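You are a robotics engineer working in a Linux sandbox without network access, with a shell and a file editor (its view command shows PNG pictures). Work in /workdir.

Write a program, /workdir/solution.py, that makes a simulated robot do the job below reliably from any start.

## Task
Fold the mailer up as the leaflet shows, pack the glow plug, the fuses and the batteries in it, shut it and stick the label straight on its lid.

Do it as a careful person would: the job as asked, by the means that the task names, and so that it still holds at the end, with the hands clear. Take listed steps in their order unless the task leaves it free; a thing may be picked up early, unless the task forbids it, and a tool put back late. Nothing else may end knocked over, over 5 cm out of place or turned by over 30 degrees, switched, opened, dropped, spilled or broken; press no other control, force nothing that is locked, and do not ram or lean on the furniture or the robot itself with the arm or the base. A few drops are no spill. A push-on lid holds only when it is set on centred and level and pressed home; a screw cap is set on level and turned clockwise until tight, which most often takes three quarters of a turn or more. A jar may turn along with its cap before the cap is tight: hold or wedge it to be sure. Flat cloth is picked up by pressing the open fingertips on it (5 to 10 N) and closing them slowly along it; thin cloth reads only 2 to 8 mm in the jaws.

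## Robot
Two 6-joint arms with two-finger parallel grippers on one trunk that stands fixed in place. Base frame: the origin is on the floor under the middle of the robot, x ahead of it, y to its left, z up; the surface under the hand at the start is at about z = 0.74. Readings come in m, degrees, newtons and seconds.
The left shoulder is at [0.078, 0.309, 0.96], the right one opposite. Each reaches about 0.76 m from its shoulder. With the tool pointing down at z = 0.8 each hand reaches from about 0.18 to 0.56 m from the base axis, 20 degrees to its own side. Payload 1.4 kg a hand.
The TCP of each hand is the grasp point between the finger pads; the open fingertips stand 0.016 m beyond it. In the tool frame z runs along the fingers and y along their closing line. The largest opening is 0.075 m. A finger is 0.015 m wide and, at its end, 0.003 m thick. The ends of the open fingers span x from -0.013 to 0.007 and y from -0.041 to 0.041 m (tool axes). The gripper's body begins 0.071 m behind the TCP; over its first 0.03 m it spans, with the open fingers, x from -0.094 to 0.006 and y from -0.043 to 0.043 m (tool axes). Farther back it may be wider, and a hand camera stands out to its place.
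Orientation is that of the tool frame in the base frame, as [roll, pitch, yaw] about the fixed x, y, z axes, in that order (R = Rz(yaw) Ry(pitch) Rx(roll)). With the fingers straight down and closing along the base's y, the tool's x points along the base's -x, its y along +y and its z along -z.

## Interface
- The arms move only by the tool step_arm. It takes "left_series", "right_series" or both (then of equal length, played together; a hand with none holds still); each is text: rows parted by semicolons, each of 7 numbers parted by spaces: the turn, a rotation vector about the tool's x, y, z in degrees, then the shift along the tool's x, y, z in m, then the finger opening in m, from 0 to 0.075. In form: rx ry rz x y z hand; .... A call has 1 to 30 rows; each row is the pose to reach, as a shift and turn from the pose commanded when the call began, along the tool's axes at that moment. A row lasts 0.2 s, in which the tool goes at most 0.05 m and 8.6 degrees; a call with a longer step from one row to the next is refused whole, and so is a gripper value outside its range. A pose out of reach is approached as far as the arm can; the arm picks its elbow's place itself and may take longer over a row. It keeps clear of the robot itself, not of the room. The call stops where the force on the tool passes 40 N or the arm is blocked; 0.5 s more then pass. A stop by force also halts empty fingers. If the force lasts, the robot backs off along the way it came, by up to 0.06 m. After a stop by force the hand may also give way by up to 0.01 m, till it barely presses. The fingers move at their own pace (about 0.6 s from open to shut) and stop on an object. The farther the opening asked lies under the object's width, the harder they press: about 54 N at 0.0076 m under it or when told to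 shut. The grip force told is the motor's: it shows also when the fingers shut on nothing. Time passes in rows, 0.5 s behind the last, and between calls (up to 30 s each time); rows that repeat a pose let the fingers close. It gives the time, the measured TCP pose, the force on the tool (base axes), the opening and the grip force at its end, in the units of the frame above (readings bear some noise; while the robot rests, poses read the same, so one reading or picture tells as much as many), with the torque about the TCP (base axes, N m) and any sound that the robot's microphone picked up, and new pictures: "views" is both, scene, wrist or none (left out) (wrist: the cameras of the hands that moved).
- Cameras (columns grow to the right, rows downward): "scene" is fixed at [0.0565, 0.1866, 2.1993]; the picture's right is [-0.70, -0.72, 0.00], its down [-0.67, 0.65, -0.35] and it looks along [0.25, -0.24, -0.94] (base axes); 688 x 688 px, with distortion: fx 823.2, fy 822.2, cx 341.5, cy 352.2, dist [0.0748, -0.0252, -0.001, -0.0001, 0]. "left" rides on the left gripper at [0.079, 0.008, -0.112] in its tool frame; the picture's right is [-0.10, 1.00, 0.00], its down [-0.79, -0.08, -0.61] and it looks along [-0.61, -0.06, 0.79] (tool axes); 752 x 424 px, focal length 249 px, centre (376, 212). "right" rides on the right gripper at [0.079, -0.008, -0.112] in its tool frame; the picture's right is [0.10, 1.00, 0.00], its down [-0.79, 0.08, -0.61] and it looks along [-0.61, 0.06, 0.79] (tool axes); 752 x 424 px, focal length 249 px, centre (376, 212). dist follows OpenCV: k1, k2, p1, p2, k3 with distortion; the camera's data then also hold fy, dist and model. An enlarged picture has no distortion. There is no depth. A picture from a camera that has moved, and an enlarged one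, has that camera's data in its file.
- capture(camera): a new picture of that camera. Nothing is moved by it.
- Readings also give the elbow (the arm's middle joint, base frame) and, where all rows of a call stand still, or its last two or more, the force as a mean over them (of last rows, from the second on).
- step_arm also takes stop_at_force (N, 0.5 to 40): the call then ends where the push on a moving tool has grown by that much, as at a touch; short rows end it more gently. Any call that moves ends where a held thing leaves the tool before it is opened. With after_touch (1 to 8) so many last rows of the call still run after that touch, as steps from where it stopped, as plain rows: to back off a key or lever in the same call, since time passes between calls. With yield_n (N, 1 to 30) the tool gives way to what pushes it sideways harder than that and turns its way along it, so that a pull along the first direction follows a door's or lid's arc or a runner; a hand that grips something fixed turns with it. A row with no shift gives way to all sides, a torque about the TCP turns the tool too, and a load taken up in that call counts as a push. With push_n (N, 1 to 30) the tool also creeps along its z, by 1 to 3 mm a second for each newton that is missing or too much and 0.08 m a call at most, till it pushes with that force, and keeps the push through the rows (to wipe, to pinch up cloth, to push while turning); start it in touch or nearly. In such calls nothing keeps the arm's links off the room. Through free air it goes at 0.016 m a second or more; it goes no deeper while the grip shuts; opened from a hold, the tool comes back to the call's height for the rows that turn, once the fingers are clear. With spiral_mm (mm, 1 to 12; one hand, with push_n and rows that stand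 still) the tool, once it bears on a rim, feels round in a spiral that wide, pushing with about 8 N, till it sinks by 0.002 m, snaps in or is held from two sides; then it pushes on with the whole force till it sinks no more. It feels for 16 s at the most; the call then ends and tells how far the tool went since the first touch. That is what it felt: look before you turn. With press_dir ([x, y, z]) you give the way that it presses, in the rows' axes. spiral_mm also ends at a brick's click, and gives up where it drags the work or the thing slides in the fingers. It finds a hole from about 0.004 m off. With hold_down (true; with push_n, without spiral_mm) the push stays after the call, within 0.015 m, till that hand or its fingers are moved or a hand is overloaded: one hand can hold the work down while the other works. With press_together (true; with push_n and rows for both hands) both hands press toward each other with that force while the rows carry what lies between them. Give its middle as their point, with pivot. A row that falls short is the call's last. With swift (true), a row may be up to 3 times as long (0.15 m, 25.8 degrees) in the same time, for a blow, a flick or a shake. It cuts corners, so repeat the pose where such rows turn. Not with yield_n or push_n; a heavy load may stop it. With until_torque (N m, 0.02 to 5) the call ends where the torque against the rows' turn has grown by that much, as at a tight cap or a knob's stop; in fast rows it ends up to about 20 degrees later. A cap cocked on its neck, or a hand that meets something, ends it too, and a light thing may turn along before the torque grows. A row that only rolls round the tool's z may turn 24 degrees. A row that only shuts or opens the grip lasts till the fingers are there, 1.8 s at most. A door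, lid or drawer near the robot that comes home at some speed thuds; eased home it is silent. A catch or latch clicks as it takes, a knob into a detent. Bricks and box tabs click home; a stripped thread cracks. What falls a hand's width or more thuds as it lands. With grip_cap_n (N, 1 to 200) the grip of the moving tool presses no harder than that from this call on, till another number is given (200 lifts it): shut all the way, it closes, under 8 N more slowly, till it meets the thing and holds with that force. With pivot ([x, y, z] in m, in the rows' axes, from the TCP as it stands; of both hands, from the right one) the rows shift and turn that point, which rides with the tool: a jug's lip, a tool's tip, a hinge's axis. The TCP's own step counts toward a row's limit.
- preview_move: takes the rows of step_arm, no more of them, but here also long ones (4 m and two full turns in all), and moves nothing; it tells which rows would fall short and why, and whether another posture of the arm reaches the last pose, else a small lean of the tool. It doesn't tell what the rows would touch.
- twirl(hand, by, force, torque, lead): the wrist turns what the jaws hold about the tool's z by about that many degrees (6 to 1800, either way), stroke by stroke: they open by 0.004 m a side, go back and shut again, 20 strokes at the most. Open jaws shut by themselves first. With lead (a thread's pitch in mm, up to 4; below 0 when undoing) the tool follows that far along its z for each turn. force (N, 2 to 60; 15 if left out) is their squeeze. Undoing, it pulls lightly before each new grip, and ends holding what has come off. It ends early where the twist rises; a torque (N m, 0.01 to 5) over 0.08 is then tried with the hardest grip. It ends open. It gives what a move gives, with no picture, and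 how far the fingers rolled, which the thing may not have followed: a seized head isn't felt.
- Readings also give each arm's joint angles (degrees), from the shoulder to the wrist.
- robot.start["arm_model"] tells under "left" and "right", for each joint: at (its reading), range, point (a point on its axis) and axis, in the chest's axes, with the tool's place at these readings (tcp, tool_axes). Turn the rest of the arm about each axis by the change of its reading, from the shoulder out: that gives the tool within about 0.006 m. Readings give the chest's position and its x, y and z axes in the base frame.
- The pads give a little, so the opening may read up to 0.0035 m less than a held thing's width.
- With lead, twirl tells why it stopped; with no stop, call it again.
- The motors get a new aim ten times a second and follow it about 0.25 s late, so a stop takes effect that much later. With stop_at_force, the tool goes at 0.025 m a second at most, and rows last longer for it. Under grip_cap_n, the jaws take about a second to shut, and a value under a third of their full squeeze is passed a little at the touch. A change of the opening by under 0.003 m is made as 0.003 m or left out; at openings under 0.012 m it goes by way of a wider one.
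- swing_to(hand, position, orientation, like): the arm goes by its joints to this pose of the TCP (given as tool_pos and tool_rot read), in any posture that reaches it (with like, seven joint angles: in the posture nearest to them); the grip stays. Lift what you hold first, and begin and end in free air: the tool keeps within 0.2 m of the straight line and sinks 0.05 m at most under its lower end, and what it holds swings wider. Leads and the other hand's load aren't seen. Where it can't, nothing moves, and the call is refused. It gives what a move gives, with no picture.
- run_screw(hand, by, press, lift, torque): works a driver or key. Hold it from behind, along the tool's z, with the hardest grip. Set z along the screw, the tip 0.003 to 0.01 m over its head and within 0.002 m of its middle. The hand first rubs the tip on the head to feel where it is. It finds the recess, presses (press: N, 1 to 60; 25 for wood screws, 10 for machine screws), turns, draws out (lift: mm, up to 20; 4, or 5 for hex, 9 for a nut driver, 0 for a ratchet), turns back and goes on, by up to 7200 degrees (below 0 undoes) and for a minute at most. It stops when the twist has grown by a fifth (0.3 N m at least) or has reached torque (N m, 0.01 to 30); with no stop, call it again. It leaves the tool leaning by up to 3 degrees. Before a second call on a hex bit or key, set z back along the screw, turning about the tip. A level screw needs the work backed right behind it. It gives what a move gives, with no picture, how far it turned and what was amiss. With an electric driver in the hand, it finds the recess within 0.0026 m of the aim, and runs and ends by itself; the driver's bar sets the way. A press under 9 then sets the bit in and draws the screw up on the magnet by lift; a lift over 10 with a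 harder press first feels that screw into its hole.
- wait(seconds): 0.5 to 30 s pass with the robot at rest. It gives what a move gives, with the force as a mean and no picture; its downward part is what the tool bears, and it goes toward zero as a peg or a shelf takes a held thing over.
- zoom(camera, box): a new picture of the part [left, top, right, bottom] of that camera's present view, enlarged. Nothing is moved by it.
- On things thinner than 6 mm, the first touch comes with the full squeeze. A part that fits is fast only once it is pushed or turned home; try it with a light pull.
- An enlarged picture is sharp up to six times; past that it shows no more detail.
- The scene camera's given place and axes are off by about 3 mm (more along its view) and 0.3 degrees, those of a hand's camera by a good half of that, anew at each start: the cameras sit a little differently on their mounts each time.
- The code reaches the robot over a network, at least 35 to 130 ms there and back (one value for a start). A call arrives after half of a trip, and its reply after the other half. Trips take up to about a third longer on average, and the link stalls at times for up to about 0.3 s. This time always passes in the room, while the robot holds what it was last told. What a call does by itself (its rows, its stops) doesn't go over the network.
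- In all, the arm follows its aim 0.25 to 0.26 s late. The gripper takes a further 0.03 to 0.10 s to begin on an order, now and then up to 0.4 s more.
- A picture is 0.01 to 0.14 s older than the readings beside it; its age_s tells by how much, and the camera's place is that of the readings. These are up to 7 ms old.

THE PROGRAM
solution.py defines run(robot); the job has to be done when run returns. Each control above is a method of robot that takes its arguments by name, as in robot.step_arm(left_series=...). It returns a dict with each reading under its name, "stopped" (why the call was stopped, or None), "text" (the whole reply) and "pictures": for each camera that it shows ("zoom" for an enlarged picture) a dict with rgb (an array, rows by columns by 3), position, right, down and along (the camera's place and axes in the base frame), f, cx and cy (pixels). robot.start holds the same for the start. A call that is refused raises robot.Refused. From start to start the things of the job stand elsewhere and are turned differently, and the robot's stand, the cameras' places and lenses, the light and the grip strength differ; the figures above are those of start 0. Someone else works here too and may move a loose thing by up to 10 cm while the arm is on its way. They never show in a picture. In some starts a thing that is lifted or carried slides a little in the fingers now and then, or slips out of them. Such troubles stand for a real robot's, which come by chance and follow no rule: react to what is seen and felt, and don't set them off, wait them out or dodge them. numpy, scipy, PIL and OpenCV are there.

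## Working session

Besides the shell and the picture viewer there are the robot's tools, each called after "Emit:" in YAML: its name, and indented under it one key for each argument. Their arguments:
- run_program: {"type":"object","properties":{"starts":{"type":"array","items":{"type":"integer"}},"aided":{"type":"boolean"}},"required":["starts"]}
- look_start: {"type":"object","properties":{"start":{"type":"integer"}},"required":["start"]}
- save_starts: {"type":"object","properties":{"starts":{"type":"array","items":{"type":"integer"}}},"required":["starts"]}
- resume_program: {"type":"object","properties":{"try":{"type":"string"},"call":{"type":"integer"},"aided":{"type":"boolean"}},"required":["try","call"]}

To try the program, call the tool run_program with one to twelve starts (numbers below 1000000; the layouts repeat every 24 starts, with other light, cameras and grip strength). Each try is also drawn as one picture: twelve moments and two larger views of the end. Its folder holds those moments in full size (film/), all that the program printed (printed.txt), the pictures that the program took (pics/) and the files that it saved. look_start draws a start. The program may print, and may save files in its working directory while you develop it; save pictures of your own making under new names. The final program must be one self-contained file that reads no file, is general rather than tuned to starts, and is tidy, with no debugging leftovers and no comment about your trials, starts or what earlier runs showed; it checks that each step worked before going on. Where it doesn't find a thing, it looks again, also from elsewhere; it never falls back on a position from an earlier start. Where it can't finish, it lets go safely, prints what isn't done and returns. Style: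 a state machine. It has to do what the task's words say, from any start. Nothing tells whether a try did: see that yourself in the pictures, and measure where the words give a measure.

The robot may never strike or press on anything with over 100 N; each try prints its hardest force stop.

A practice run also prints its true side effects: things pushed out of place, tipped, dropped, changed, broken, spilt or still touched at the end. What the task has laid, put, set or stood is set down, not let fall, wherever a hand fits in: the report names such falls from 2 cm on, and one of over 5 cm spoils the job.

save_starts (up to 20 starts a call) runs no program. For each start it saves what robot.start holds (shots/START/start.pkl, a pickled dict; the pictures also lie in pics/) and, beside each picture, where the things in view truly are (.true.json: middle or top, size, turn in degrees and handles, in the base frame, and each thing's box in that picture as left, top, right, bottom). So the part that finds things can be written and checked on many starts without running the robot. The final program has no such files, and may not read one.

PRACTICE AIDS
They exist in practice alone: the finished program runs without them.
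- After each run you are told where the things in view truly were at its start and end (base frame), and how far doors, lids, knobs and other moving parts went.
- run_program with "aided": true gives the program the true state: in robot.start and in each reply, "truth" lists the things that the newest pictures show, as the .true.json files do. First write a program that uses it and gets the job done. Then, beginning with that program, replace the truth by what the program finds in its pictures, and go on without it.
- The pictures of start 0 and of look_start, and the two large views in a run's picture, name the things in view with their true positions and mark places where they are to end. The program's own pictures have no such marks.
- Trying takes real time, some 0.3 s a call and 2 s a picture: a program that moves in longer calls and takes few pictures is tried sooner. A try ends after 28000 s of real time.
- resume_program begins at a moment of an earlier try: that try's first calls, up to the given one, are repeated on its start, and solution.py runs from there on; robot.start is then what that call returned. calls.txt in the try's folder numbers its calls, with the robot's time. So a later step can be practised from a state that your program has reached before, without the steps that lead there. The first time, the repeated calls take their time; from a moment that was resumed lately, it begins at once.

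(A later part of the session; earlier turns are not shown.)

```bash
cd /workdir; cat src/50_plan.py src/60_job.py
```

```text
# ---------------------------------------------------------------- room to work in

MIDDLE = pose([0, 40, 0])           # the flat mailer turns in the least room about this point
CLOSING_PLACE = flat_pose(424, -5, -90)
AMPLE, ENOUGH = 24, 11              # the margin that a move is planned with, and that it is still made with


def legs(*stops):
    """Poses, close together, that lead from each stop to the next."""
    poses = [stops[0]]
    for A, B in zip(stops, stops[1:]):
        distance, angle = gap(A, B)
        poses += [blend(A, B, t) for t in np.linspace(0, 1, int(np.ceil(max(distance / 22, angle / 6) - 0.05)) + 1)[1:]]
    return poses


def card_points(angles, poses):
    """Points on the edges of the mailer in each of these poses."""
    X = edge_places(angles, slice(None, None, 4), np.zeros(len(EDGE_PANEL[::4])))[0]
    return np.array([apply(M, X) for M in poses])


class Planner(Packer):
    """Finds the places at which the mailer can be worked on, and the ways to get it there and the cartons out of the way."""

    def __init__(self, robot):
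        super().__init__(robot)
        self.side = 1           # where the lid lies while the front and the back wall are raised
        self.sites = {}         # by the name of a move: the mailer's place for it, and the points that it sweeps
        self.far = 0            # how far from the robot the table is known to be free

    def swept(self, M, keys, angles):
        return np.vstack([self.hand[sign].body(M @ T) for sign, T in keys] + [card_points(angles, [M])[0]])

    def margin(self, M, keys, angles=None):
        """How well hands reach these poses with the mailer at M, and keep off the shelf and the feeder."""
        margins = []
        for sign, T in keys:
            arm = self.hand[sign]
            q = arm.posture(M @ T)
            if q is None:
                return -100
            margins.append(3 * np.minimum(q - arm.low, arm.high - q).min())
        X = self.swept(M, keys, angles or self.angles)
        return min(*margins, shelf_distance(X), self.label.distance(X).min())

    def site(self, moves, places, start):
        """The place at which the most of these moves can be made in a row, and their number."""
        def merit(M):
            margins = []
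            for move in moves:
                margins.append(self.margin(M, move.keys, move.bend.rest))
                if margins[-1] < AMPLE:
                    break
            good = [margin for margin in margins if margin >= AMPLE]
            distance, angle = gap(start, M)
            return len(good), min(good + [45] if good else margins) - distance / 12 - angle

        (count, _), M = max(((merit(M), M) for M in places), key=lambda entry: entry[0])
        return M, max(count, 1)

    def plan(self):
        """Chooses the mailer's places for all moves up to the rolled sides."""
        M = self.mailer.M
        self.far = max(625, card_points(self.angles, [M])[..., 0].max() + 5)
        options = []
        for side in (1, -1):
            moves, angles = rehearse(self.angles, lambda angles: wall_move(angles, side))
            places = [flat_pose(405, y, 90 - 90 * side) for y in range(-80, 161, 20)]
            first, count = self.site(moves, places, M)
            options.append(((count, -gap(M, first)[1]), side, moves, places))
        _, self.side, moves, places = max(options, key=lambda option: option[0])
        stages = [(moves, places), (rehearse(angles, lambda angles: ear_move(angles) or side_move(angles))[0],
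                                    [flat_pose(x, y, -90) for x in (400, 420) for y in range(40, 201, 20)])]
        for moves, places in stages:
            while moves:
                goal, count = self.site(moves, places, M)
                way = card_points(moves[0].bend.rest, self.course(M, goal, moves[0].bend.rest)).reshape(-1, 3)
                for move in moves[:count]:
                    X = np.vstack([way, self.swept(goal, move.keys, move.bend.rest)])
                    self.sites[move.name], way = (goal, X[X[:, 2] < 50]), way[:0]
                LOG('site', goal[:2, 3], bearing(goal[:3, 0]), [move.name for move in moves[:count]])
                M, moves = goal, moves[count:]

    def course(self, M, goal, angles):
        """The mailer's poses on its way to a goal. While it is flat, it turns at a place where there is room for that."""
        if max(angles[name] for name in WALLS) > 30:
            return legs(M, goal)
        start, end = M @ MIDDLE, goal @ MIDDLE
        pivots = [start[:3, 3], end[:3, 3]] + [(x, y, 0) for x in (385, 410, 440, 470) for y in range(-40, 161, 25)]
        options = []
        for pivot in pivots:
            poses = [T @ inv(MIDDLE) for T in legs(start, pose(pivot, start[:3, :3]), pose(pivot, end[:3, :3]), end)]
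            X = card_points(angles, poses)
            lack = (np.maximum(0, 28 - self.label.distance(X).min(1)) + np.maximum(0, X[..., 0].max(1) - self.far)
                    + np.maximum(0, 160 - X[..., 0].min(1)))
            options.append((len(poses) + lack.sum() / 2 + max(0, pivot[0] - 480) / 20, poses))
        return min(options, key=lambda option: option[0])[1]

    def in_the_way(self, X):
        return [carton for carton in self.cartons if not carton.packed and carton.T is not None and carton.distance(X).min() < 24]

    def way_out(self, carton, zone, later):
        """What it costs to drag a carton out of a zone, and better out of a later one too; and the fingers' poses for it."""
        card = card_points(self.angles, [self.mailer.M])[0]
        others = np.vstack([other.rim() for other in self.cartons if other is not carton and other.T is not None] + [UP * 1000])
        least = [min(limit, carton.distance(X).min() - 1) for X, limit in ((card, 6), (others, 12))]
        options = []
        for x in range(int(np.clip(carton.T[0, 3], 310, 365)), 580, 22):
            for y in range(170, 525, 22):
                way = legs(carton.T, pose([x, y, carton.height], carton.T[:3, :3]))
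                near = [np.array([carton.distance(X, T).min() for T in way]) for X in (card, others)]
                if len(way) > 1 and near[0].min() >= max(least[0], 0.5):
                    lacks = [(38 - carton.distance(X, way[-1]).min()) * weight for X, weight in ((zone, 30), (later, 5), (others, 10))]
                    options.append((22 * len(way) + np.maximum(lacks, 0).sum() + 300 * (near[1].min() < least[1]), way))
        for cost, way in sorted(options, key=lambda option: option[0])[:40]:
            if self.carton_grasp(carton, way[-1]) is not None:
                poses = self.dragging(carton, way)
                if poses:
                    return cost, poses
        return np.inf, None

    def label_plan(self):
        """The way of holding the label, and the mailer's place, that leave the most room for peeling and laying it."""
        M, options = self.mailer.M, []
        places = [M] + [pose([425, y, 0], M[:3, :3]) for y in (0, -45, -90, -130)]
        for style in [(camera, lean, tilt) for tilt in (45, 33) for camera in (180, 0) for lean in (0, 20, -20, 40)]:
            poses = [self.label.T @ T for T in peeling(style)]
            postures = [self.right.posture(T) for T in poses]
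            if any(q is None for q in postures):
                continue
            reach = min(3 * np.minimum(postures - self.right.low, self.right.high - postures).min(),
                        shelf_distance(np.vstack([self.right.body(T) for T in poses])))
            keys = [(1, T) for T in laying(style)[::3] + [shifted(laying(style)[0], UP * 45), BESIDE_LABEL]]
            keys += [(-1, T) for T in (on_label(10, 40), on_label(10, -38), shifted(on_label(10, 40), UP * 60))]
            hands = apart(self.left.body(M @ on_label(8, 34)), self.right.body(M @ laying(style)[-1]))
            for place in places:
                merit = min(reach, self.margin(place, keys), hands - 25, 30) - gap(M, place)[0] / 25 - abs(style[1]) / 10 - (45 - style[2]) / 3
                options.append((merit, style, place))
        if not options:
            raise Trouble('the label is out of reach')
        LOG('label plan', max(options, key=lambda option: option[0])[:2])
        return max(options, key=lambda option: option[0])[1:]


# ---------------------------------------------------------------- the job

class GiveUp(Exception):
    """A step has failed too often."""


class Job(Planner):
    """The state machine. Each state does one thing and names the next state; take_stock goes by what has been seen."""

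    def __init__(self, robot):
        super().__init__(robot)
        self.attempts = Counter()
        self.wanted = None          # the course on which the mailer is to be moved
        self.blocking = None        # the cartons to be moved, and the zone that they are to leave
        self.tabs = Counter()       # by a side's sign: how many of its two tabs have clicked home
        self.inspected = False
        self.style = None           # how the label is held
        self.label_state = 'on the feeder'

    def run(self):
        state = 'survey'
        try:
            while state != 'done':
                state = self.step(state)
        except GiveUp as reason:
            print('Stopped:', reason)
            self.leave()
        for _, work in self.undone():
            print('Not done:', work)

    def step(self, state):
        try:
            return getattr(self, state)()
        except (Trouble, self.rig.robot.Refused) as trouble:
            LOG('TROUBLE', state, trouble)
            self.attempt('trouble in ' + state, 8, str(trouble))
            return 'recover'

    def attempt(self, name, limit, reason='it does not succeed'):
        """Counts an attempt at something, and tells how many went before."""
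        self.attempts[name] += 1
        if self.attempts[name] > limit:
            raise GiveUp('%s: %s' % (name, reason))
        return self.attempts[name] - 1

    def undone(self):
        """The states whose work is not done, in their order, each with its work."""
        angles, shut = self.angles, self.angles['lid'] > 84
        steps = [('raise_walls', 'raising the front and the back wall', wall_move(angles, self.side)),
                 ('fold_ears', 'folding the ears in', ear_move(angles)),
                 ('seat_tabs', 'pressing the tabs home', self.unseated()),
                 ('roll_sides', 'rolling the side walls in', side_move(angles)),
                 ('pack', 'packing the goods', not all(carton.packed for carton in self.cartons)),
                 ('fold_wings', 'folding the wings of the lid', not shut and wing_move(angles)),
                 ('fold_flap', 'folding the tuck flap', not shut and angles['flap'] < 42),
                 ('shut_lid', 'shutting the lid', not shut),
                 ('peel_label', 'peeling the label off', self.label_state == 'on the feeder'),
                 ('lay_label', 'laying the label on the lid', self.label_state in ('on the feeder', 'in the hand')),
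                 ('smooth_label', 'sticking the label down straight', self.label_state != 'stuck')]
        return [(state, work) for state, work, pending in steps if pending]

    def unseated(self):
        return [sign for sign in SIDES if rolled(self.angles, sign) and self.tabs[sign] < 2]

    def take_stock(self):
        return (self.undone() + [('finish', '')])[0][0]

    # -------- getting ready

    def survey(self):
        pictures = {name: Picture(data, name) for name, data in self.rig.robot.start['pictures'].items()}
        self.mailer.place(450, 0, 0)
        self.mailer.place(*self.mailer.search(pictures['scene'], (450, 0, 0), 200, 180), 6, 3)
        self.mailer.observe(pictures['scene'])
        self.mailer.observe(pictures['left'], pictures['right'])
        for thing in self.things:
            self.spot(thing, pictures['scene'])
        for arm in self.hand.values():
            self.rig.swing_to(arm, pose([330, 250 * arm.side, 170], attitude(150 * arm.side)))
        self.look()
        return 'lay_plan'

    def lay_plan(self):
        missing = [thing for thing in self.things if thing.T is None]
        if missing:
            self.find(*missing)
            self.park(self.left, self.right)
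        self.plan()
        return 'take_stock'

    def head_for(self, goal, X=None):
        """The state that brings the mailer nearer to a goal, or clears the way there and the points X of cartons."""
        self.wanted = self.course(self.mailer.M, goal, self.angles)
        zone = card_points(self.angles, self.wanted).reshape(-1, 3)
        return self.clear(zone if X is None else np.vstack([zone, X])) or 'move_mailer'

    def clear(self, zone):
        """The state that clears a zone of cartons, or None if there are none in it."""
        self.blocking = self.in_the_way(zone), zone
        return 'move_carton' if self.blocking[0] else None

    def move_carton(self):
        self.attempt('moving the cartons', 24)
        cartons, zone = self.blocking
        later = np.vstack([zone] + [X for name, (_, X) in self.sites.items() if name not in self.attempts and not self.inspected])
        ways = [(*self.way_out(carton, zone, later), carton) for carton in cartons]
        _, poses, carton = min(ways, key=lambda way: way[0])
        if poses is None:
            raise Trouble('the %s cannot be moved' % carton.name)
        LOG('drag', carton.name, poses[0][:2, 3], poses[-1][:2, 3], [round(way[0]) for way in ways if way[1]])
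        if self.right.true_pose()[1, 3] > -150:
            self.park(self.right)
        self.drag(carton, poses)
        return 'take_stock'

    def move_mailer(self):
        self.attempt('moving the mailer', 20)
        LOG('move', self.wanted[0][:2, 3], bearing(self.wanted[0][:3, 0]), '->', self.wanted[-1][:2, 3], bearing(self.wanted[-1][:3, 0]))
        self.slide(self.wanted)
        return 'take_stock'

    def make_room(self, move):
        """The state that makes room for a move, or None if it can be made where the mailer lies."""
        M, goal = self.mailer.M, self.sites[move.name][0]
        distance, angle = gap(M, goal)
        if distance < 12 and angle < 5 or angle < 13 and self.margin(M, move.keys) > ENOUGH:
            return self.clear(self.swept(M, move.keys, self.angles))
        return self.head_for(goal, self.swept(goal, move.keys, self.angles))

    def make_ready_to_close(self):
        """The state that brings the mailer to where it is packed and shut, or None if it is there."""
        distance, angle = gap(self.mailer.M, CLOSING_PLACE)
        return self.head_for(CLOSING_PLACE) if distance > 20 or angle > 7 else None

    # -------- folding

    def make(self, move):
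        if state := self.make_room(move):
            return state
        self.attempt(move.name, 5)
        if isinstance(move.bend, Roll):
            self.tabs[move.sign] = self.roll(move)
        else:
            self.fold(move)
        return 'take_stock'

    def raise_walls(self):
        return self.make(wall_move(self.angles, self.side))

    def fold_ears(self):
        return self.make(ear_move(self.angles))

    def roll_sides(self):
        return self.make(side_move(self.angles))

    def seat_tabs(self):
        sign = self.unseated()[0]
        before, clicks = self.attempt('the tabs on the ' + SIDES[sign], 8), self.rig.clicks
        self.seat(self.hand[sign], sign, (0, -26, 22)[before % 3])
        self.tabs[sign] += self.rig.clicks - clicks + 2 * (before % 3 == 2)
        return 'take_stock'

    # -------- packing

    def pack(self):
        if self.load:
            return 'set_carton_in'
        if state := self.make_ready_to_close():
            return state
        loose = [carton for carton in self.cartons if not carton.packed]
        if not self.inspected or any(carton.T is None for carton in loose):
            self.park(self.left)
            self.go((self.right, self.at(shifted(on_wall(1), [60, -10, 90]))))
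            self.find(*loose)
            self.inspected = True
        next_ones = loose[:1] if loose[0].in_front else loose
        for carton in next_ones:
            G = self.carton_grasp(carton, carton.T)
            if G is not None:
                self.attempt('picking up the ' + carton.name, 8)
                self.pick(carton, G)
                return 'pack'
        self.blocking = next_ones, card_points(self.angles, [self.mailer.M])[0]
        return 'move_carton'

    def set_carton_in(self):
        self.set_in()
        return 'check_packing'

    def check_packing(self):
        T = self.inspect()
        alone = not any(carton.packed for carton in self.cartons[1:])
        if T is not None and self.cartons[0].packed and alone and T[1, 3] > -24 and self.attempt('making room inside', 9) < 3:
            self.nudge(T)
            return 'check_packing'
        for carton in self.cartons:
            carton.T = None if carton.packed else carton.T
        return 'take_stock'

    # -------- shutting and labelling

    def fold_wings(self):
        if state := self.make_ready_to_close():
            return state
        move = wing_move(self.angles)
        self.attempt(move.name, 4)
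        self.fold(move)
        return 'take_stock'

    def fold_flap(self):
        if state := self.make_ready_to_close():
            return state
        self.attempt('folding the flap', 4)
        self.crease_flap(self.right, self.left, 1)
        return 'take_stock'

    def shut_lid(self):
        self.attempt('shutting the lid', 4)
        self.tuck(self.right, 1)
        return 'take_stock'

    def peel_label(self):
        self.style, place = self.label_plan()
        if gap(self.mailer.M, place)[0] > 20:
            return self.head_for(place)
        self.attempt('peeling the label', 6)
        self.park(self.left)
        if self.peel(self.style):
            self.label_state = 'in the hand'
        return 'take_stock'

    def lay_label(self):
        self.attempt('laying the label', 3)
        self.lay(self.style)
        self.label_state = 'on the lid'
        return 'take_stock'

    def smooth_label(self):
        self.attempt('smoothing the label', 2, 'it is not seen to lie straight on the lid')
        self.smooth()
        T = self.label_on_lid()
        if T is not None and abs(wrap(bearing(T[:3, 0]), 180)) < 10:
            self.label_state = 'stuck'
        return 'take_stock'

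    def finish(self):
        self.park(self.left, self.right)
        self.look()
        return 'take_stock' if self.undone() else 'done'

    # -------- when something has gone wrong

    def let_go(self, arm):
        """A hand that carries nothing eases off, opens if it grips the card, and backs away."""
        path = Path(arm).to(arm.true_pose(), rows=2)
        if arm.width > 1:
            path.grip(max(arm.opening, arm.width + 14)).dwell(3)
        self.rig.play(path.by(UP * 25 - path.pose[:3, 2] * 35 if path.pose[2, 3] < 150 else -path.pose[:3, 2] * 35))
        self.rig.play(self.up(arm, 110))

    def recover(self):
        """Gets the hands clear and looks at everything afresh."""
        if self.load and self.left.width < 5:
            self.load, self.left.shape = None, HAND_POINTS
        busy = [self.left] * bool(self.load) + [self.right] * (self.label_state == 'in the hand')
        for arm in self.hand.values():
            if arm not in busy:
                self.let_go(arm)
        self.park(self.left, self.right)
        self.mailer.expect({name: self.angles[name] for name in WALLS + ('lid', 'flap')}, UNSURE)
        self.mailer.disturb(10, 4)
        self.look()
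        if not self.sites:
            return 'lay_plan'
        if self.load:
            return 'take_stock'
        if self.inspected and not all(carton.packed for carton in self.cartons):
            self.inspected = False
            return 'check_packing'
        self.find(*[carton for carton in self.cartons if not carton.packed])
        return 'take_stock'

    def leave(self):
        """Sets down what is held, and takes the hands away."""
        try:
            if self.load:
                self.go((self.left, shifted(self.load[1], UP * 30)))
                self.unload(self.load[1])
            for arm in self.hand.values():
                self.let_go(arm)
            self.park(self.left, self.right)
        except (Trouble, self.rig.robot.Refused) as trouble:
            print('The hands are not clear:', trouble)


def run(robot):
    Job(robot).run()
```

```bash
cd /workdir; cat src/00_geom.py src/10_arm.py src/20_model.py
```

```text
"""Folds a roll-end mailer, packs three cartons in it, shuts it and labels it.

Lengths are in millimetres, angles in degrees and forces in newtons; heights count from the table top.
The mailer's frame has its origin under the middle of the base, +y towards the lid and +x to the right.
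A hand's pose is that of the middle of its fingertips, with the tool's axes.
"""
import re
from collections import Counter

import cv2
import numpy as np
from scipy.ndimage import map_coordinates
from scipy.spatial import cKDTree
from scipy.spatial.transform import Rotation

TABLE_Z = 740.0
UP = np.array([0.0, 0.0, 1.0])
HANDS = ('left', 'right')


class Trouble(Exception):
    """A step did not go as it should."""


# ---------------------------------------------------------------- geometry

def sin(a):
    return np.sin(np.radians(a))


def cos(a):
    return np.cos(np.radians(a))


def wrap(a, period=360):
    return (a + period / 2) % period - period / 2


def unit(v):
    return np.asarray(v, float) / np.linalg.norm(v)


def heading(a):
    return np.array([cos(a), sin(a), 0.0])


def bearing(v):
    return np.degrees(np.arctan2(v[1], v[0]))


def turn(v):
    """Rotation matrix of a rotation vector."""
    return cv2.Rodrigues(np.radians(np.asarray(v, float)))[0]


def turn_of(R):
    return np.degrees(Rotation.from_matrix(R).as_rotvec())


def pose(p=(0, 0, 0), R=None):
    T = np.eye(4)
    T[:3, 3] = p
    if R is not None:
        T[:3, :3] = R
    return T


def flat_pose(x, y, yaw):
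    return pose([x, y, 0], turn(UP * yaw))


def inv(T):
    return pose(-T[:3, :3].T @ T[:3, 3], T[:3, :3].T)


def apply(T, X):
    return np.asarray(X, float) @ T[:3, :3].T + T[:3, 3]


def shifted(T, v):
    return pose(T[:3, 3] + v, T[:3, :3])


def blend(A, B, t):
    return pose(A[:3, 3] + (B[:3, 3] - A[:3, 3]) * t, A[:3, :3] @ turn(turn_of(A[:3, :3].T @ B[:3, :3]) * t))


def gap(A, B):
    """Distance and angle between two poses."""
    return np.linalg.norm(A[:3, 3] - B[:3, 3]), np.linalg.norm(turn_of(A[:3, :3].T @ B[:3, :3]))


def rigid(axes):
    u, _, v = np.linalg.svd(np.array(axes, float).T)
    return u @ v


def attitude(camera, *leans):
    """Fingers down and the camera at a bearing; then the hand's top leans, by (bearing, angle) in turn."""
    R = np.column_stack([heading(camera), heading(camera - 90), -UP])
    for towards, angle in leans:
        R = turn(heading(towards + 90) * angle) @ R
    return R


def rectangle(x0, x1, y0, y1):
    return np.array([(x0, y0), (x1, y0), (x1, y1), (x0, y1)], float)


def outside(outline, X):
    """How far points lie outside a convex, anticlockwise outline (negative: inside)."""
    edge = np.roll(outline, -1, 0) - outline
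    normal = np.c_[edge[:, 1], -edge[:, 0]] / np.linalg.norm(edge, axis=1)[:, None]
    return (X[..., :2] @ normal.T - (outline * normal).sum(1)).max(-1)


def slope(f, x, h=0.05):
    """Jacobian by differences."""
    y = f(x)
    return np.array([(f(x + h * e) - y) / h for e in np.eye(len(x))]).T


# ---------------------------------------------------------------- arms

JOINTS = [0, 1, 3, 4, 5, 6]
TIP = pose([1, 0, 16])                                            # the fingertips, seen from the TCP
SERVO_GIVE = np.degrees(1 / np.array([80, 80, 80, 13, 13, 10.0]))   # degrees per N m
GEAR_GIVE = np.array([0.08, 0.065, 0.065, 0.2, 0.2, 0.2])         # the part that the readings miss
FRICTION = np.array([0.45, 1.1, 0.85, 0.65, 0.65, 0.65])          # how far a joint trails its command
SAG = np.array([0, -0.14, -0.03, 0, 0, 0])
NO_FORCE = np.zeros(3)
OPEN = 75


def finger_points(opening=0.0):
    """Points on the two fingers, in the hand's frame."""
    points = []
    for z in np.arange(0, -72, -1.5):
        back = np.interp(z, [-71, -51, 0], [-96, -56, -6])
        thick = np.interp(z, [-76, -26, -16, 0], [25, 8, 6, 3])
        points += [(x, s * (opening / 2 + t), z) for x in np.linspace(back, 6, 5) for t in (0, thick) for s in (1, -1)]
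    return np.array(points)


SHUT_FINGERS = finger_points()
HAND_POINTS = np.vstack([
    SHUT_FINGERS[::7],
    [(x, y, z) for x in np.linspace(-95, 5, 8) for y in np.linspace(-46, 46, 7) for z in (-87, -106)],      # body
    [(30 * cos(a) - 45, 30 * sin(a), -z) for a in range(0, 360, 45) for z in range(120, 241, 20)],         # motor
    [(x, y, z) for x in range(0, 101, 20) for y in (-22, 0, 22) for z in (-124, -150)]])                   # camera
UPPER_POINTS = HAND_POINTS[HAND_POINTS[:, 2] < -30]
WRIST = np.array([-45, 0, -185])
WRIST_POINTS = np.array([(x, 32 * cos(a), 32 * sin(a)) for a in range(0, 360, 30) for x in (40, 56, 72, 88)])


def standing(R, x, y, z=0.0, opening=0.0):
    """The pose in which the lowest point of the fingers is at height z."""
    return pose([x, y, z - (finger_points(opening)[:20] @ R[2]).min()], R)


class Arm:
    """Kinematics of one arm, what it was last told, and where it truly is."""

    def __init__(self, name, start):
        model = start['arm_model'][name]
        chest = np.array(start['chest position']) * 1000 - UP * TABLE_Z
        self.name = name
        self.side = 1 if name == 'left' else -1
        self.zero = np.array(model['at'])[JOINTS]
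        self.low, self.high = np.array(model['range'])[JOINTS].T
        self.points = np.array(model['point'])[JOINTS] * 1000 + chest
        self.axes = np.array([unit(a) for a in np.array(model['axis'])[JOINTS]])
        self.end = pose(np.array(model['tcp']) * 1000 + chest, rigid(model['tool_axes'])) @ TIP
        self.offset = np.zeros(6)       # true joint angles less their readings
        self.trim = np.zeros(6)         # added to the command to take out what is left of the friction
        self.sense = np.zeros(6)        # the way each joint last moved
        self.force = NO_FORCE
        self.shape = HAND_POINTS        # with those of what it carries
        self.read(start)
        self.opening = min(self.width, OPEN)
        self.resign()

    def read(self, reply):
        R = Rotation.from_euler('xyz', reply[self.name + '_tool_rot'], degrees=True).as_matrix()
        self.reading = pose(np.array(reply[self.name + '_tool_pos']) * 1000 - UP * TABLE_Z, R) @ TIP
        self.angles = self.solve(self.reading, np.array(reply[self.name + '_joint angles'])[JOINTS])[0]
        self.width = reply[self.name + '_gripper_width'] * 1000
        self.felt = np.array(reply[self.name + '_contact_force'])

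    def resign(self):
        """After a stop the robot holds the pose that it reads."""
        self.command, self.force, self.trim = self.reading, NO_FORCE, np.zeros(6)
        self.aim = self.angles + self.offset

    def forward(self, q, jacobian=False):
        T, points, axes = np.eye(4), [], []
        for point, axis, angle in zip(self.points, self.axes, q - self.zero):
            points.append(apply(T, point))
            axes.append(T[:3, :3] @ axis)
            R = turn(axis * angle)
            T = T @ pose(point - R @ point, R)
        T = T @ self.end
        if not jacobian:
            return T
        return T, np.vstack([np.radians(np.cross(axes, T[:3, 3] - points).T), np.transpose(axes)])

    def solve(self, T, q):
        """Joint angles for a pose, from a guess, and by how much they miss it."""
        weight = np.array([1, 1, 1, 3, 3, 3.0])
        for _ in range(40):
            F, J = self.forward(q, True)
            error = np.r_[T[:3, 3] - F[:3, 3], turn_of(T[:3, :3] @ F[:3, :3].T)] * weight
            if np.abs(error).max() < 0.02:
                break
            J = J * weight[:, None]
            step = J.T @ np.linalg.solve(J @ J.T + 0.03 * np.eye(6), error)
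            last, q = q, np.clip(q + step * min(1, 25 / np.abs(step).max()), self.low, self.high)
            if np.abs(q - last).max() < 1e-3:
                break
        return q, np.linalg.norm(error)

    def posture(self, T):
        """Joint angles for a pose anywhere, or None if it is out of reach."""
        swing = bearing(T[:3, 3] - self.points[0])
        roll = wrap(swing + 180 - bearing(T[:3, 0]))
        q, miss = self.solve(T, np.array([-self.side * swing, 45, 75, 50, 90, -self.side * np.clip(roll, -110, 110)]))
        return q if miss < 1 and (q > self.low + 2).all() and (q < self.high - 2).all() else None

    def body(self, T, shape=None):
        """Points on the hand in a pose, and on the motor that stands out from its wrist, away from the shoulder."""
        wrist = apply(T, WRIST)
        across = heading(bearing(wrist - self.points[0]) + 90)
        out = unit(np.cross(T[:3, 2], across))
        motor = wrist + WRIST_POINTS @ [out, across, np.cross(out, across)]
        return np.vstack([apply(T, self.shape if shape is None else shape), motor])

    def torques(self, q, force):
        return np.degrees(self.forward(q, True)[1][:3].T @ force) / 1000

    def true_pose(self, offset=None):
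        offset = self.offset if offset is None else offset
        return self.forward(self.angles + offset - GEAR_GIVE * self.torques(self.angles, self.force))

    def order(self, q, force):
        """The pose to command so that the joints come to q while the fingertips push with this force."""
        self.sense = np.clip(self.sense + (q - self.aim) / 0.05, -1, 1)
        self.trim = self.trim * np.exp(-np.abs(q - self.aim).max() / 20)
        self.aim, self.force = q, force
        lead = FRICTION * self.sense + SAG + self.trim + (SERVO_GIVE + GEAR_GIVE) * self.torques(q, force)
        return self.forward(np.clip(q - self.offset + lead, self.low, self.high))


class Path:
    """Rows of one hand: joint angles, the force to push with and the opening."""

    def __init__(self, arm):
        self.arm, self.rows = arm, []
        self.q, self.force, self.opening = arm.aim, arm.force, arm.opening

    @property
    def pose(self):
        return self.arm.forward(self.q)

    def add(self, q, force):
        self.q, self.force = q, force
        self.rows.append((q, force, self.opening))

    def to(self, T, force=NO_FORCE, step=30, rows=1):
        """In a straight line."""
        A, before = self.pose, self.force
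        distance, angle = gap(A, T)
        n = int(max(rows, np.ceil(distance / step), np.ceil(angle / 7)))
        for t in np.arange(1, n + 1) / n:
            q, miss = self.arm.solve(blend(A, T, t), self.q)
            if miss > 12:
                raise Trouble('the %s hand cannot reach its place' % self.arm.name)
            self.add(q, before + (force - before) * t)
        return self

    def by(self, v, **options):
        return self.to(shifted(self.pose, v), **options)

    def swing(self, T):
        """By the joints, through free air."""
        start, goal = self.q, self.arm.posture(T)
        if goal is None:
            raise Trouble('the %s hand cannot reach its place' % self.arm.name)
        distance, angle = gap(self.pose, T)
        n = int(max(1, np.ceil(distance / 38), np.ceil(angle / 7), np.ceil(np.abs(goal - start).max() / 9)))
        for t in np.arange(1, n + 1) / n:
            self.add(start + (goal - start) * t, NO_FORCE)
        return self

    def grip(self, opening):
        self.opening = min(opening, OPEN)
        return self

    def dwell(self, rows=1):
        for _ in range(rows):
            self.add(self.q, self.force)
        return self


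class Rig:
    """The robot: plays paths and takes pictures."""

    def __init__(self, robot):
        self.robot = robot
        self.arms = {name: Arm(name, robot.start) for name in HANDS}
        self.clicks = 0

    def take(self, reply):
        for arm in self.arms.values():
            if arm.name + '_tool_pos' in reply:
                arm.read(reply)
        self.clicks += str(reply.get('heard')).count('click')
        return reply

    def play(self, *paths, loaded=False, **options):
        """Plays the paths together. Raises Trouble if the robot stops on the way or, when loaded, loses its load."""
        n = max(len(p.rows) for p in paths)
        arms = [p.dwell(n - len(p.rows)).arm for p in paths]
        rows = [[(p.arm.order(*p.rows[i][:2]), p.rows[i][2]) for p in paths] for i in range(n)]
        while rows:
            rows = self.short_steps(arms, rows)
            chunk = rows[:30]
            series = {arm.name + '_series': '; '.join(self.row_text(arm, *row[k]) for row in chunk)
                      for k, arm in enumerate(arms)}
            stopped = self.take(self.robot.step_arm(**series, **options))['stopped']
            if stopped and 'left the tool' in stopped and not loaded:
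                rows = rows[int(re.search(r'\d+', stopped).group()):] or rows[-1:]
                for arm in arms:
                    arm.command = arm.reading
                continue
            for arm, (T, opening) in zip(arms, chunk[-1]):
                arm.command, arm.opening = T, opening
            if stopped:
                for arm in arms:
                    arm.resign()
                raise Trouble(stopped)
            rows = rows[30:]

    @staticmethod
    def short_steps(arms, rows):
        """The same rows, with more between those that lie too far apart."""
        steps, last = [], [arm.command for arm in arms]
        for row in rows:
            parts = max(int(max(d / 44, a / 8)) + 1 for d, a in map(gap, last, [T for T, _ in row]))
            for t in np.arange(1, parts + 1) / parts:
                steps.append([(blend(A, B, t), opening) for A, (B, opening) in zip(last, row)])
            last = [T for T, _ in row]
        return steps

    @staticmethod
    def row_text(arm, T, opening):
        D = TIP @ inv(arm.command) @ T @ inv(TIP)
        return ' '.join('%.5f' % v for v in np.r_[turn_of(D[:3, :3]), D[:3, 3] / 1000, opening / 1000])

    def swing_to(self, arm, T):
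        """Moves a hand to a pose by the robot's own means, which also tells what it is commanded to."""
        tool = T @ inv(TIP)
        self.take(self.robot.swing_to(
            hand=arm.name, position=((tool[:3, 3] + UP * TABLE_Z) / 1000).tolist(),
            orientation=Rotation.from_matrix(tool[:3, :3]).as_euler('xyz', degrees=True).tolist(),
            like=np.insert(arm.posture(T), 2, 0).tolist()))
        arm.resign()
        arm.command = T

    def settle(self, arm, T, within=1.5, tries=3):
        """Brings a free hand that is near a pose onto it."""
        for _ in range(tries):
            if gap(arm.true_pose(), T)[0] <= within:
                break
            goal = arm.solve(T, arm.aim)[0]
            lag = arm.aim - (arm.angles + arm.offset)
            arm.trim = np.clip(arm.trim + 0.8 * lag, -1.5, 1.5)
            path = Path(arm)
            path.add(goal, NO_FORCE)
            self.play(path)

    def wait(self, seconds):
        self.take(self.robot.wait(seconds=seconds))

    def picture(self, camera):
        return Picture(self.take(self.robot.capture(camera=camera))['pictures'][camera], camera)


# ---------------------------------------------------------------- the mailer's shape

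HALF = 1.4      # half the thickness of the card


def quarter(x, y, r, first):
    return [(x + r * cos(a), y + r * sin(a)) for a in first + np.linspace(0, 90, 5)]


def cut_pattern():
    """For each panel: its parent, a point on its crease, the way away from the crease, and its outline."""
    flap = [(-77.7, 224.3), (77.7, 224.3)] + quarter(55.7, 255, 22, 0) + quarter(-55.7, 255, 22, 90)
    ear = [(90, 60), (138.5, 60), (142.5, 64), (142.5, 97), (118, 111), (90, 113)]
    wing = [(82, 117), (95, 120.3), (105, 127.3), (115, 139), (131.5, 163.5), (131.5, 201), (82, 218)]
    inner = [(158, -54), (214.7, -51), (214.7, 51), (158, 54)]
    panels = {'base': (None, (0, 0), (0, 1), rectangle(-93.2, 93.2, -56.6, 56.6)),
              'front': ('base', (0, -56.6), (0, -1), rectangle(-90, 90, -114.8, -56.6)),
              'back': ('base', (0, 56.6), (0, 1), rectangle(-90, 90, 56.6, 114.8)),
              'lid': ('back', (0, 114.8), (0, 1), rectangle(-82, 82, 114.8, 224.3)),
              'flap': ('lid', (0, 224.3), (0, 1), flap)}
    for s, side in ((1, 'right '), (-1, 'left ')):
        def mirrored(outline, t=1):
            return (np.array(outline) * (s, t))[::s * t]
        panels[side + 'front ear'] = ('front', (s * 90, 0), (s, 0), mirrored(ear, -1))
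        panels[side + 'back ear'] = ('back', (s * 90, 0), (s, 0), mirrored(ear))
        panels[side + 'outer'] = ('base', (s * 93.2, 0), (s, 0), mirrored(rectangle(93.2, 151.2, -58.2, 58.2)))
        panels[side + 'top'] = (side + 'outer', (s * 151.2, 0), (s, 0), mirrored(rectangle(151.2, 158, -55, 55)))
        panels[side + 'inner'] = (side + 'top', (s * 158, 0), (s, 0), mirrored(inner))
        panels[side + 'wing'] = ('lid', (s * 82, 0), (s, 0), mirrored(wing))
    return ({n: p[0] for n, p in panels.items()}, {n: np.r_[p[1], 0.0] for n, p in panels.items()},
            {n: np.r_[p[2], 0.0] for n, p in panels.items()}, {n: np.array(p[3], float) for n, p in panels.items()})


PARENT, CREASE, AWAY, OUTLINE = cut_pattern()
PANELS = list(PARENT)
SLOTS = [rectangle(x - 2.2, x + 2.2, y - 12, y + 12) for x in (-86.2, 86.2) for y in (-30, 30)]


def panel_frames(angles):
    """Where each panel's flat coordinates lie in the mailer's frame at these crease angles."""
    frames = {'base': pose(UP * HALF)}
    for name in PANELS[1:]:
        away = AWAY[name]
        R = turn(np.array([away[1], -away[0], 0]) * angles[name])
        frames[name] = frames[PARENT[name]] @ pose(CREASE[name] - R @ CREASE[name], R)
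    return frames


def edge_samples(spacing=4):
    """Points along all cut edges and creases: panel number, place, tangent, outward normal, is a crease."""
    samples = []
    loops = [(name, OUTLINE[name], 1) for name in PANELS] + [('base', slot, -1) for slot in SLOTS]
    for name, outline, sign in loops:
        joined = [other for other in PANELS if PARENT[other] == name or PARENT[name] == other]
        for a, b in zip(outline, np.roll(outline, -1, 0)):
            along = unit(b - a)
            out = sign * np.array([along[1], -along[0]])
            n = max(1, int(np.linalg.norm(b - a) / spacing))
            for p in a + np.outer((np.arange(n) + 0.5) / n, b - a):
                notch = name == 'front' and abs(p[0]) < 12 and p[1] < -114
                tab = name.endswith('inner') and abs(p[0]) > 214 and 18 < abs(p[1]) < 42
                beyond = [other for other in joined if outside(OUTLINE[other], p + out / 2) < 0]
                if not notch and beyond in ([], [PARENT[name]]):
                    samples.append([PANELS.index(name), *(p + out * 3 * tab), 0, *along, 0, *out, 0, len(beyond)])
    samples = np.array(samples)
    return samples[:, 0].astype(int), samples[:, 1:4], samples[:, 4:7], samples[:, 7:10], samples[:, 10] > 0


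EDGE_PANEL, EDGE_POINT, EDGE_TANGENT, EDGE_OUT, EDGE_IS_CREASE = edge_samples()


def card_met(frames, eye, X, skip=None):
    """For rays from the eye through points X: how far along (1 at X) each first meets card, and which panel."""
    depth, which = np.full(len(X), np.inf), np.full(len(X), -1)
    for i, name in enumerate(PANELS):
        back = inv(frames[name])
        origin = apply(back, eye)
        rays = apply(back, X) - origin
        t = (np.sign(origin[2]) * HALF - origin[2]) / np.where(abs(rays[:, 2]) < 1e-9, 1e-9, rays[:, 2])
        spot = origin + t[:, None] * rays
        met = (t > 0) & (t < depth) & (outside(OUTLINE[name], spot) < 0)
        if name == 'base':
            met &= outside(SLOTS[-1], abs(spot)) > 0
        if skip is not None:
            met &= skip != i
        depth[met], which[met] = t[met], i
    return depth, which



def card_distance(angles, X):
    """How near points in the mailer's frame come to the card."""
    nearest = np.inf
    for name, F in panel_frames(angles).items():
        Y = apply(inv(F), X)
        Y = Y[abs(Y[:, 2]) < 40]
        nearest = min(nearest, np.hypot(np.maximum(outside(OUTLINE[name], Y), 0), Y[:, 2]).min(initial=40))
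    return nearest
```

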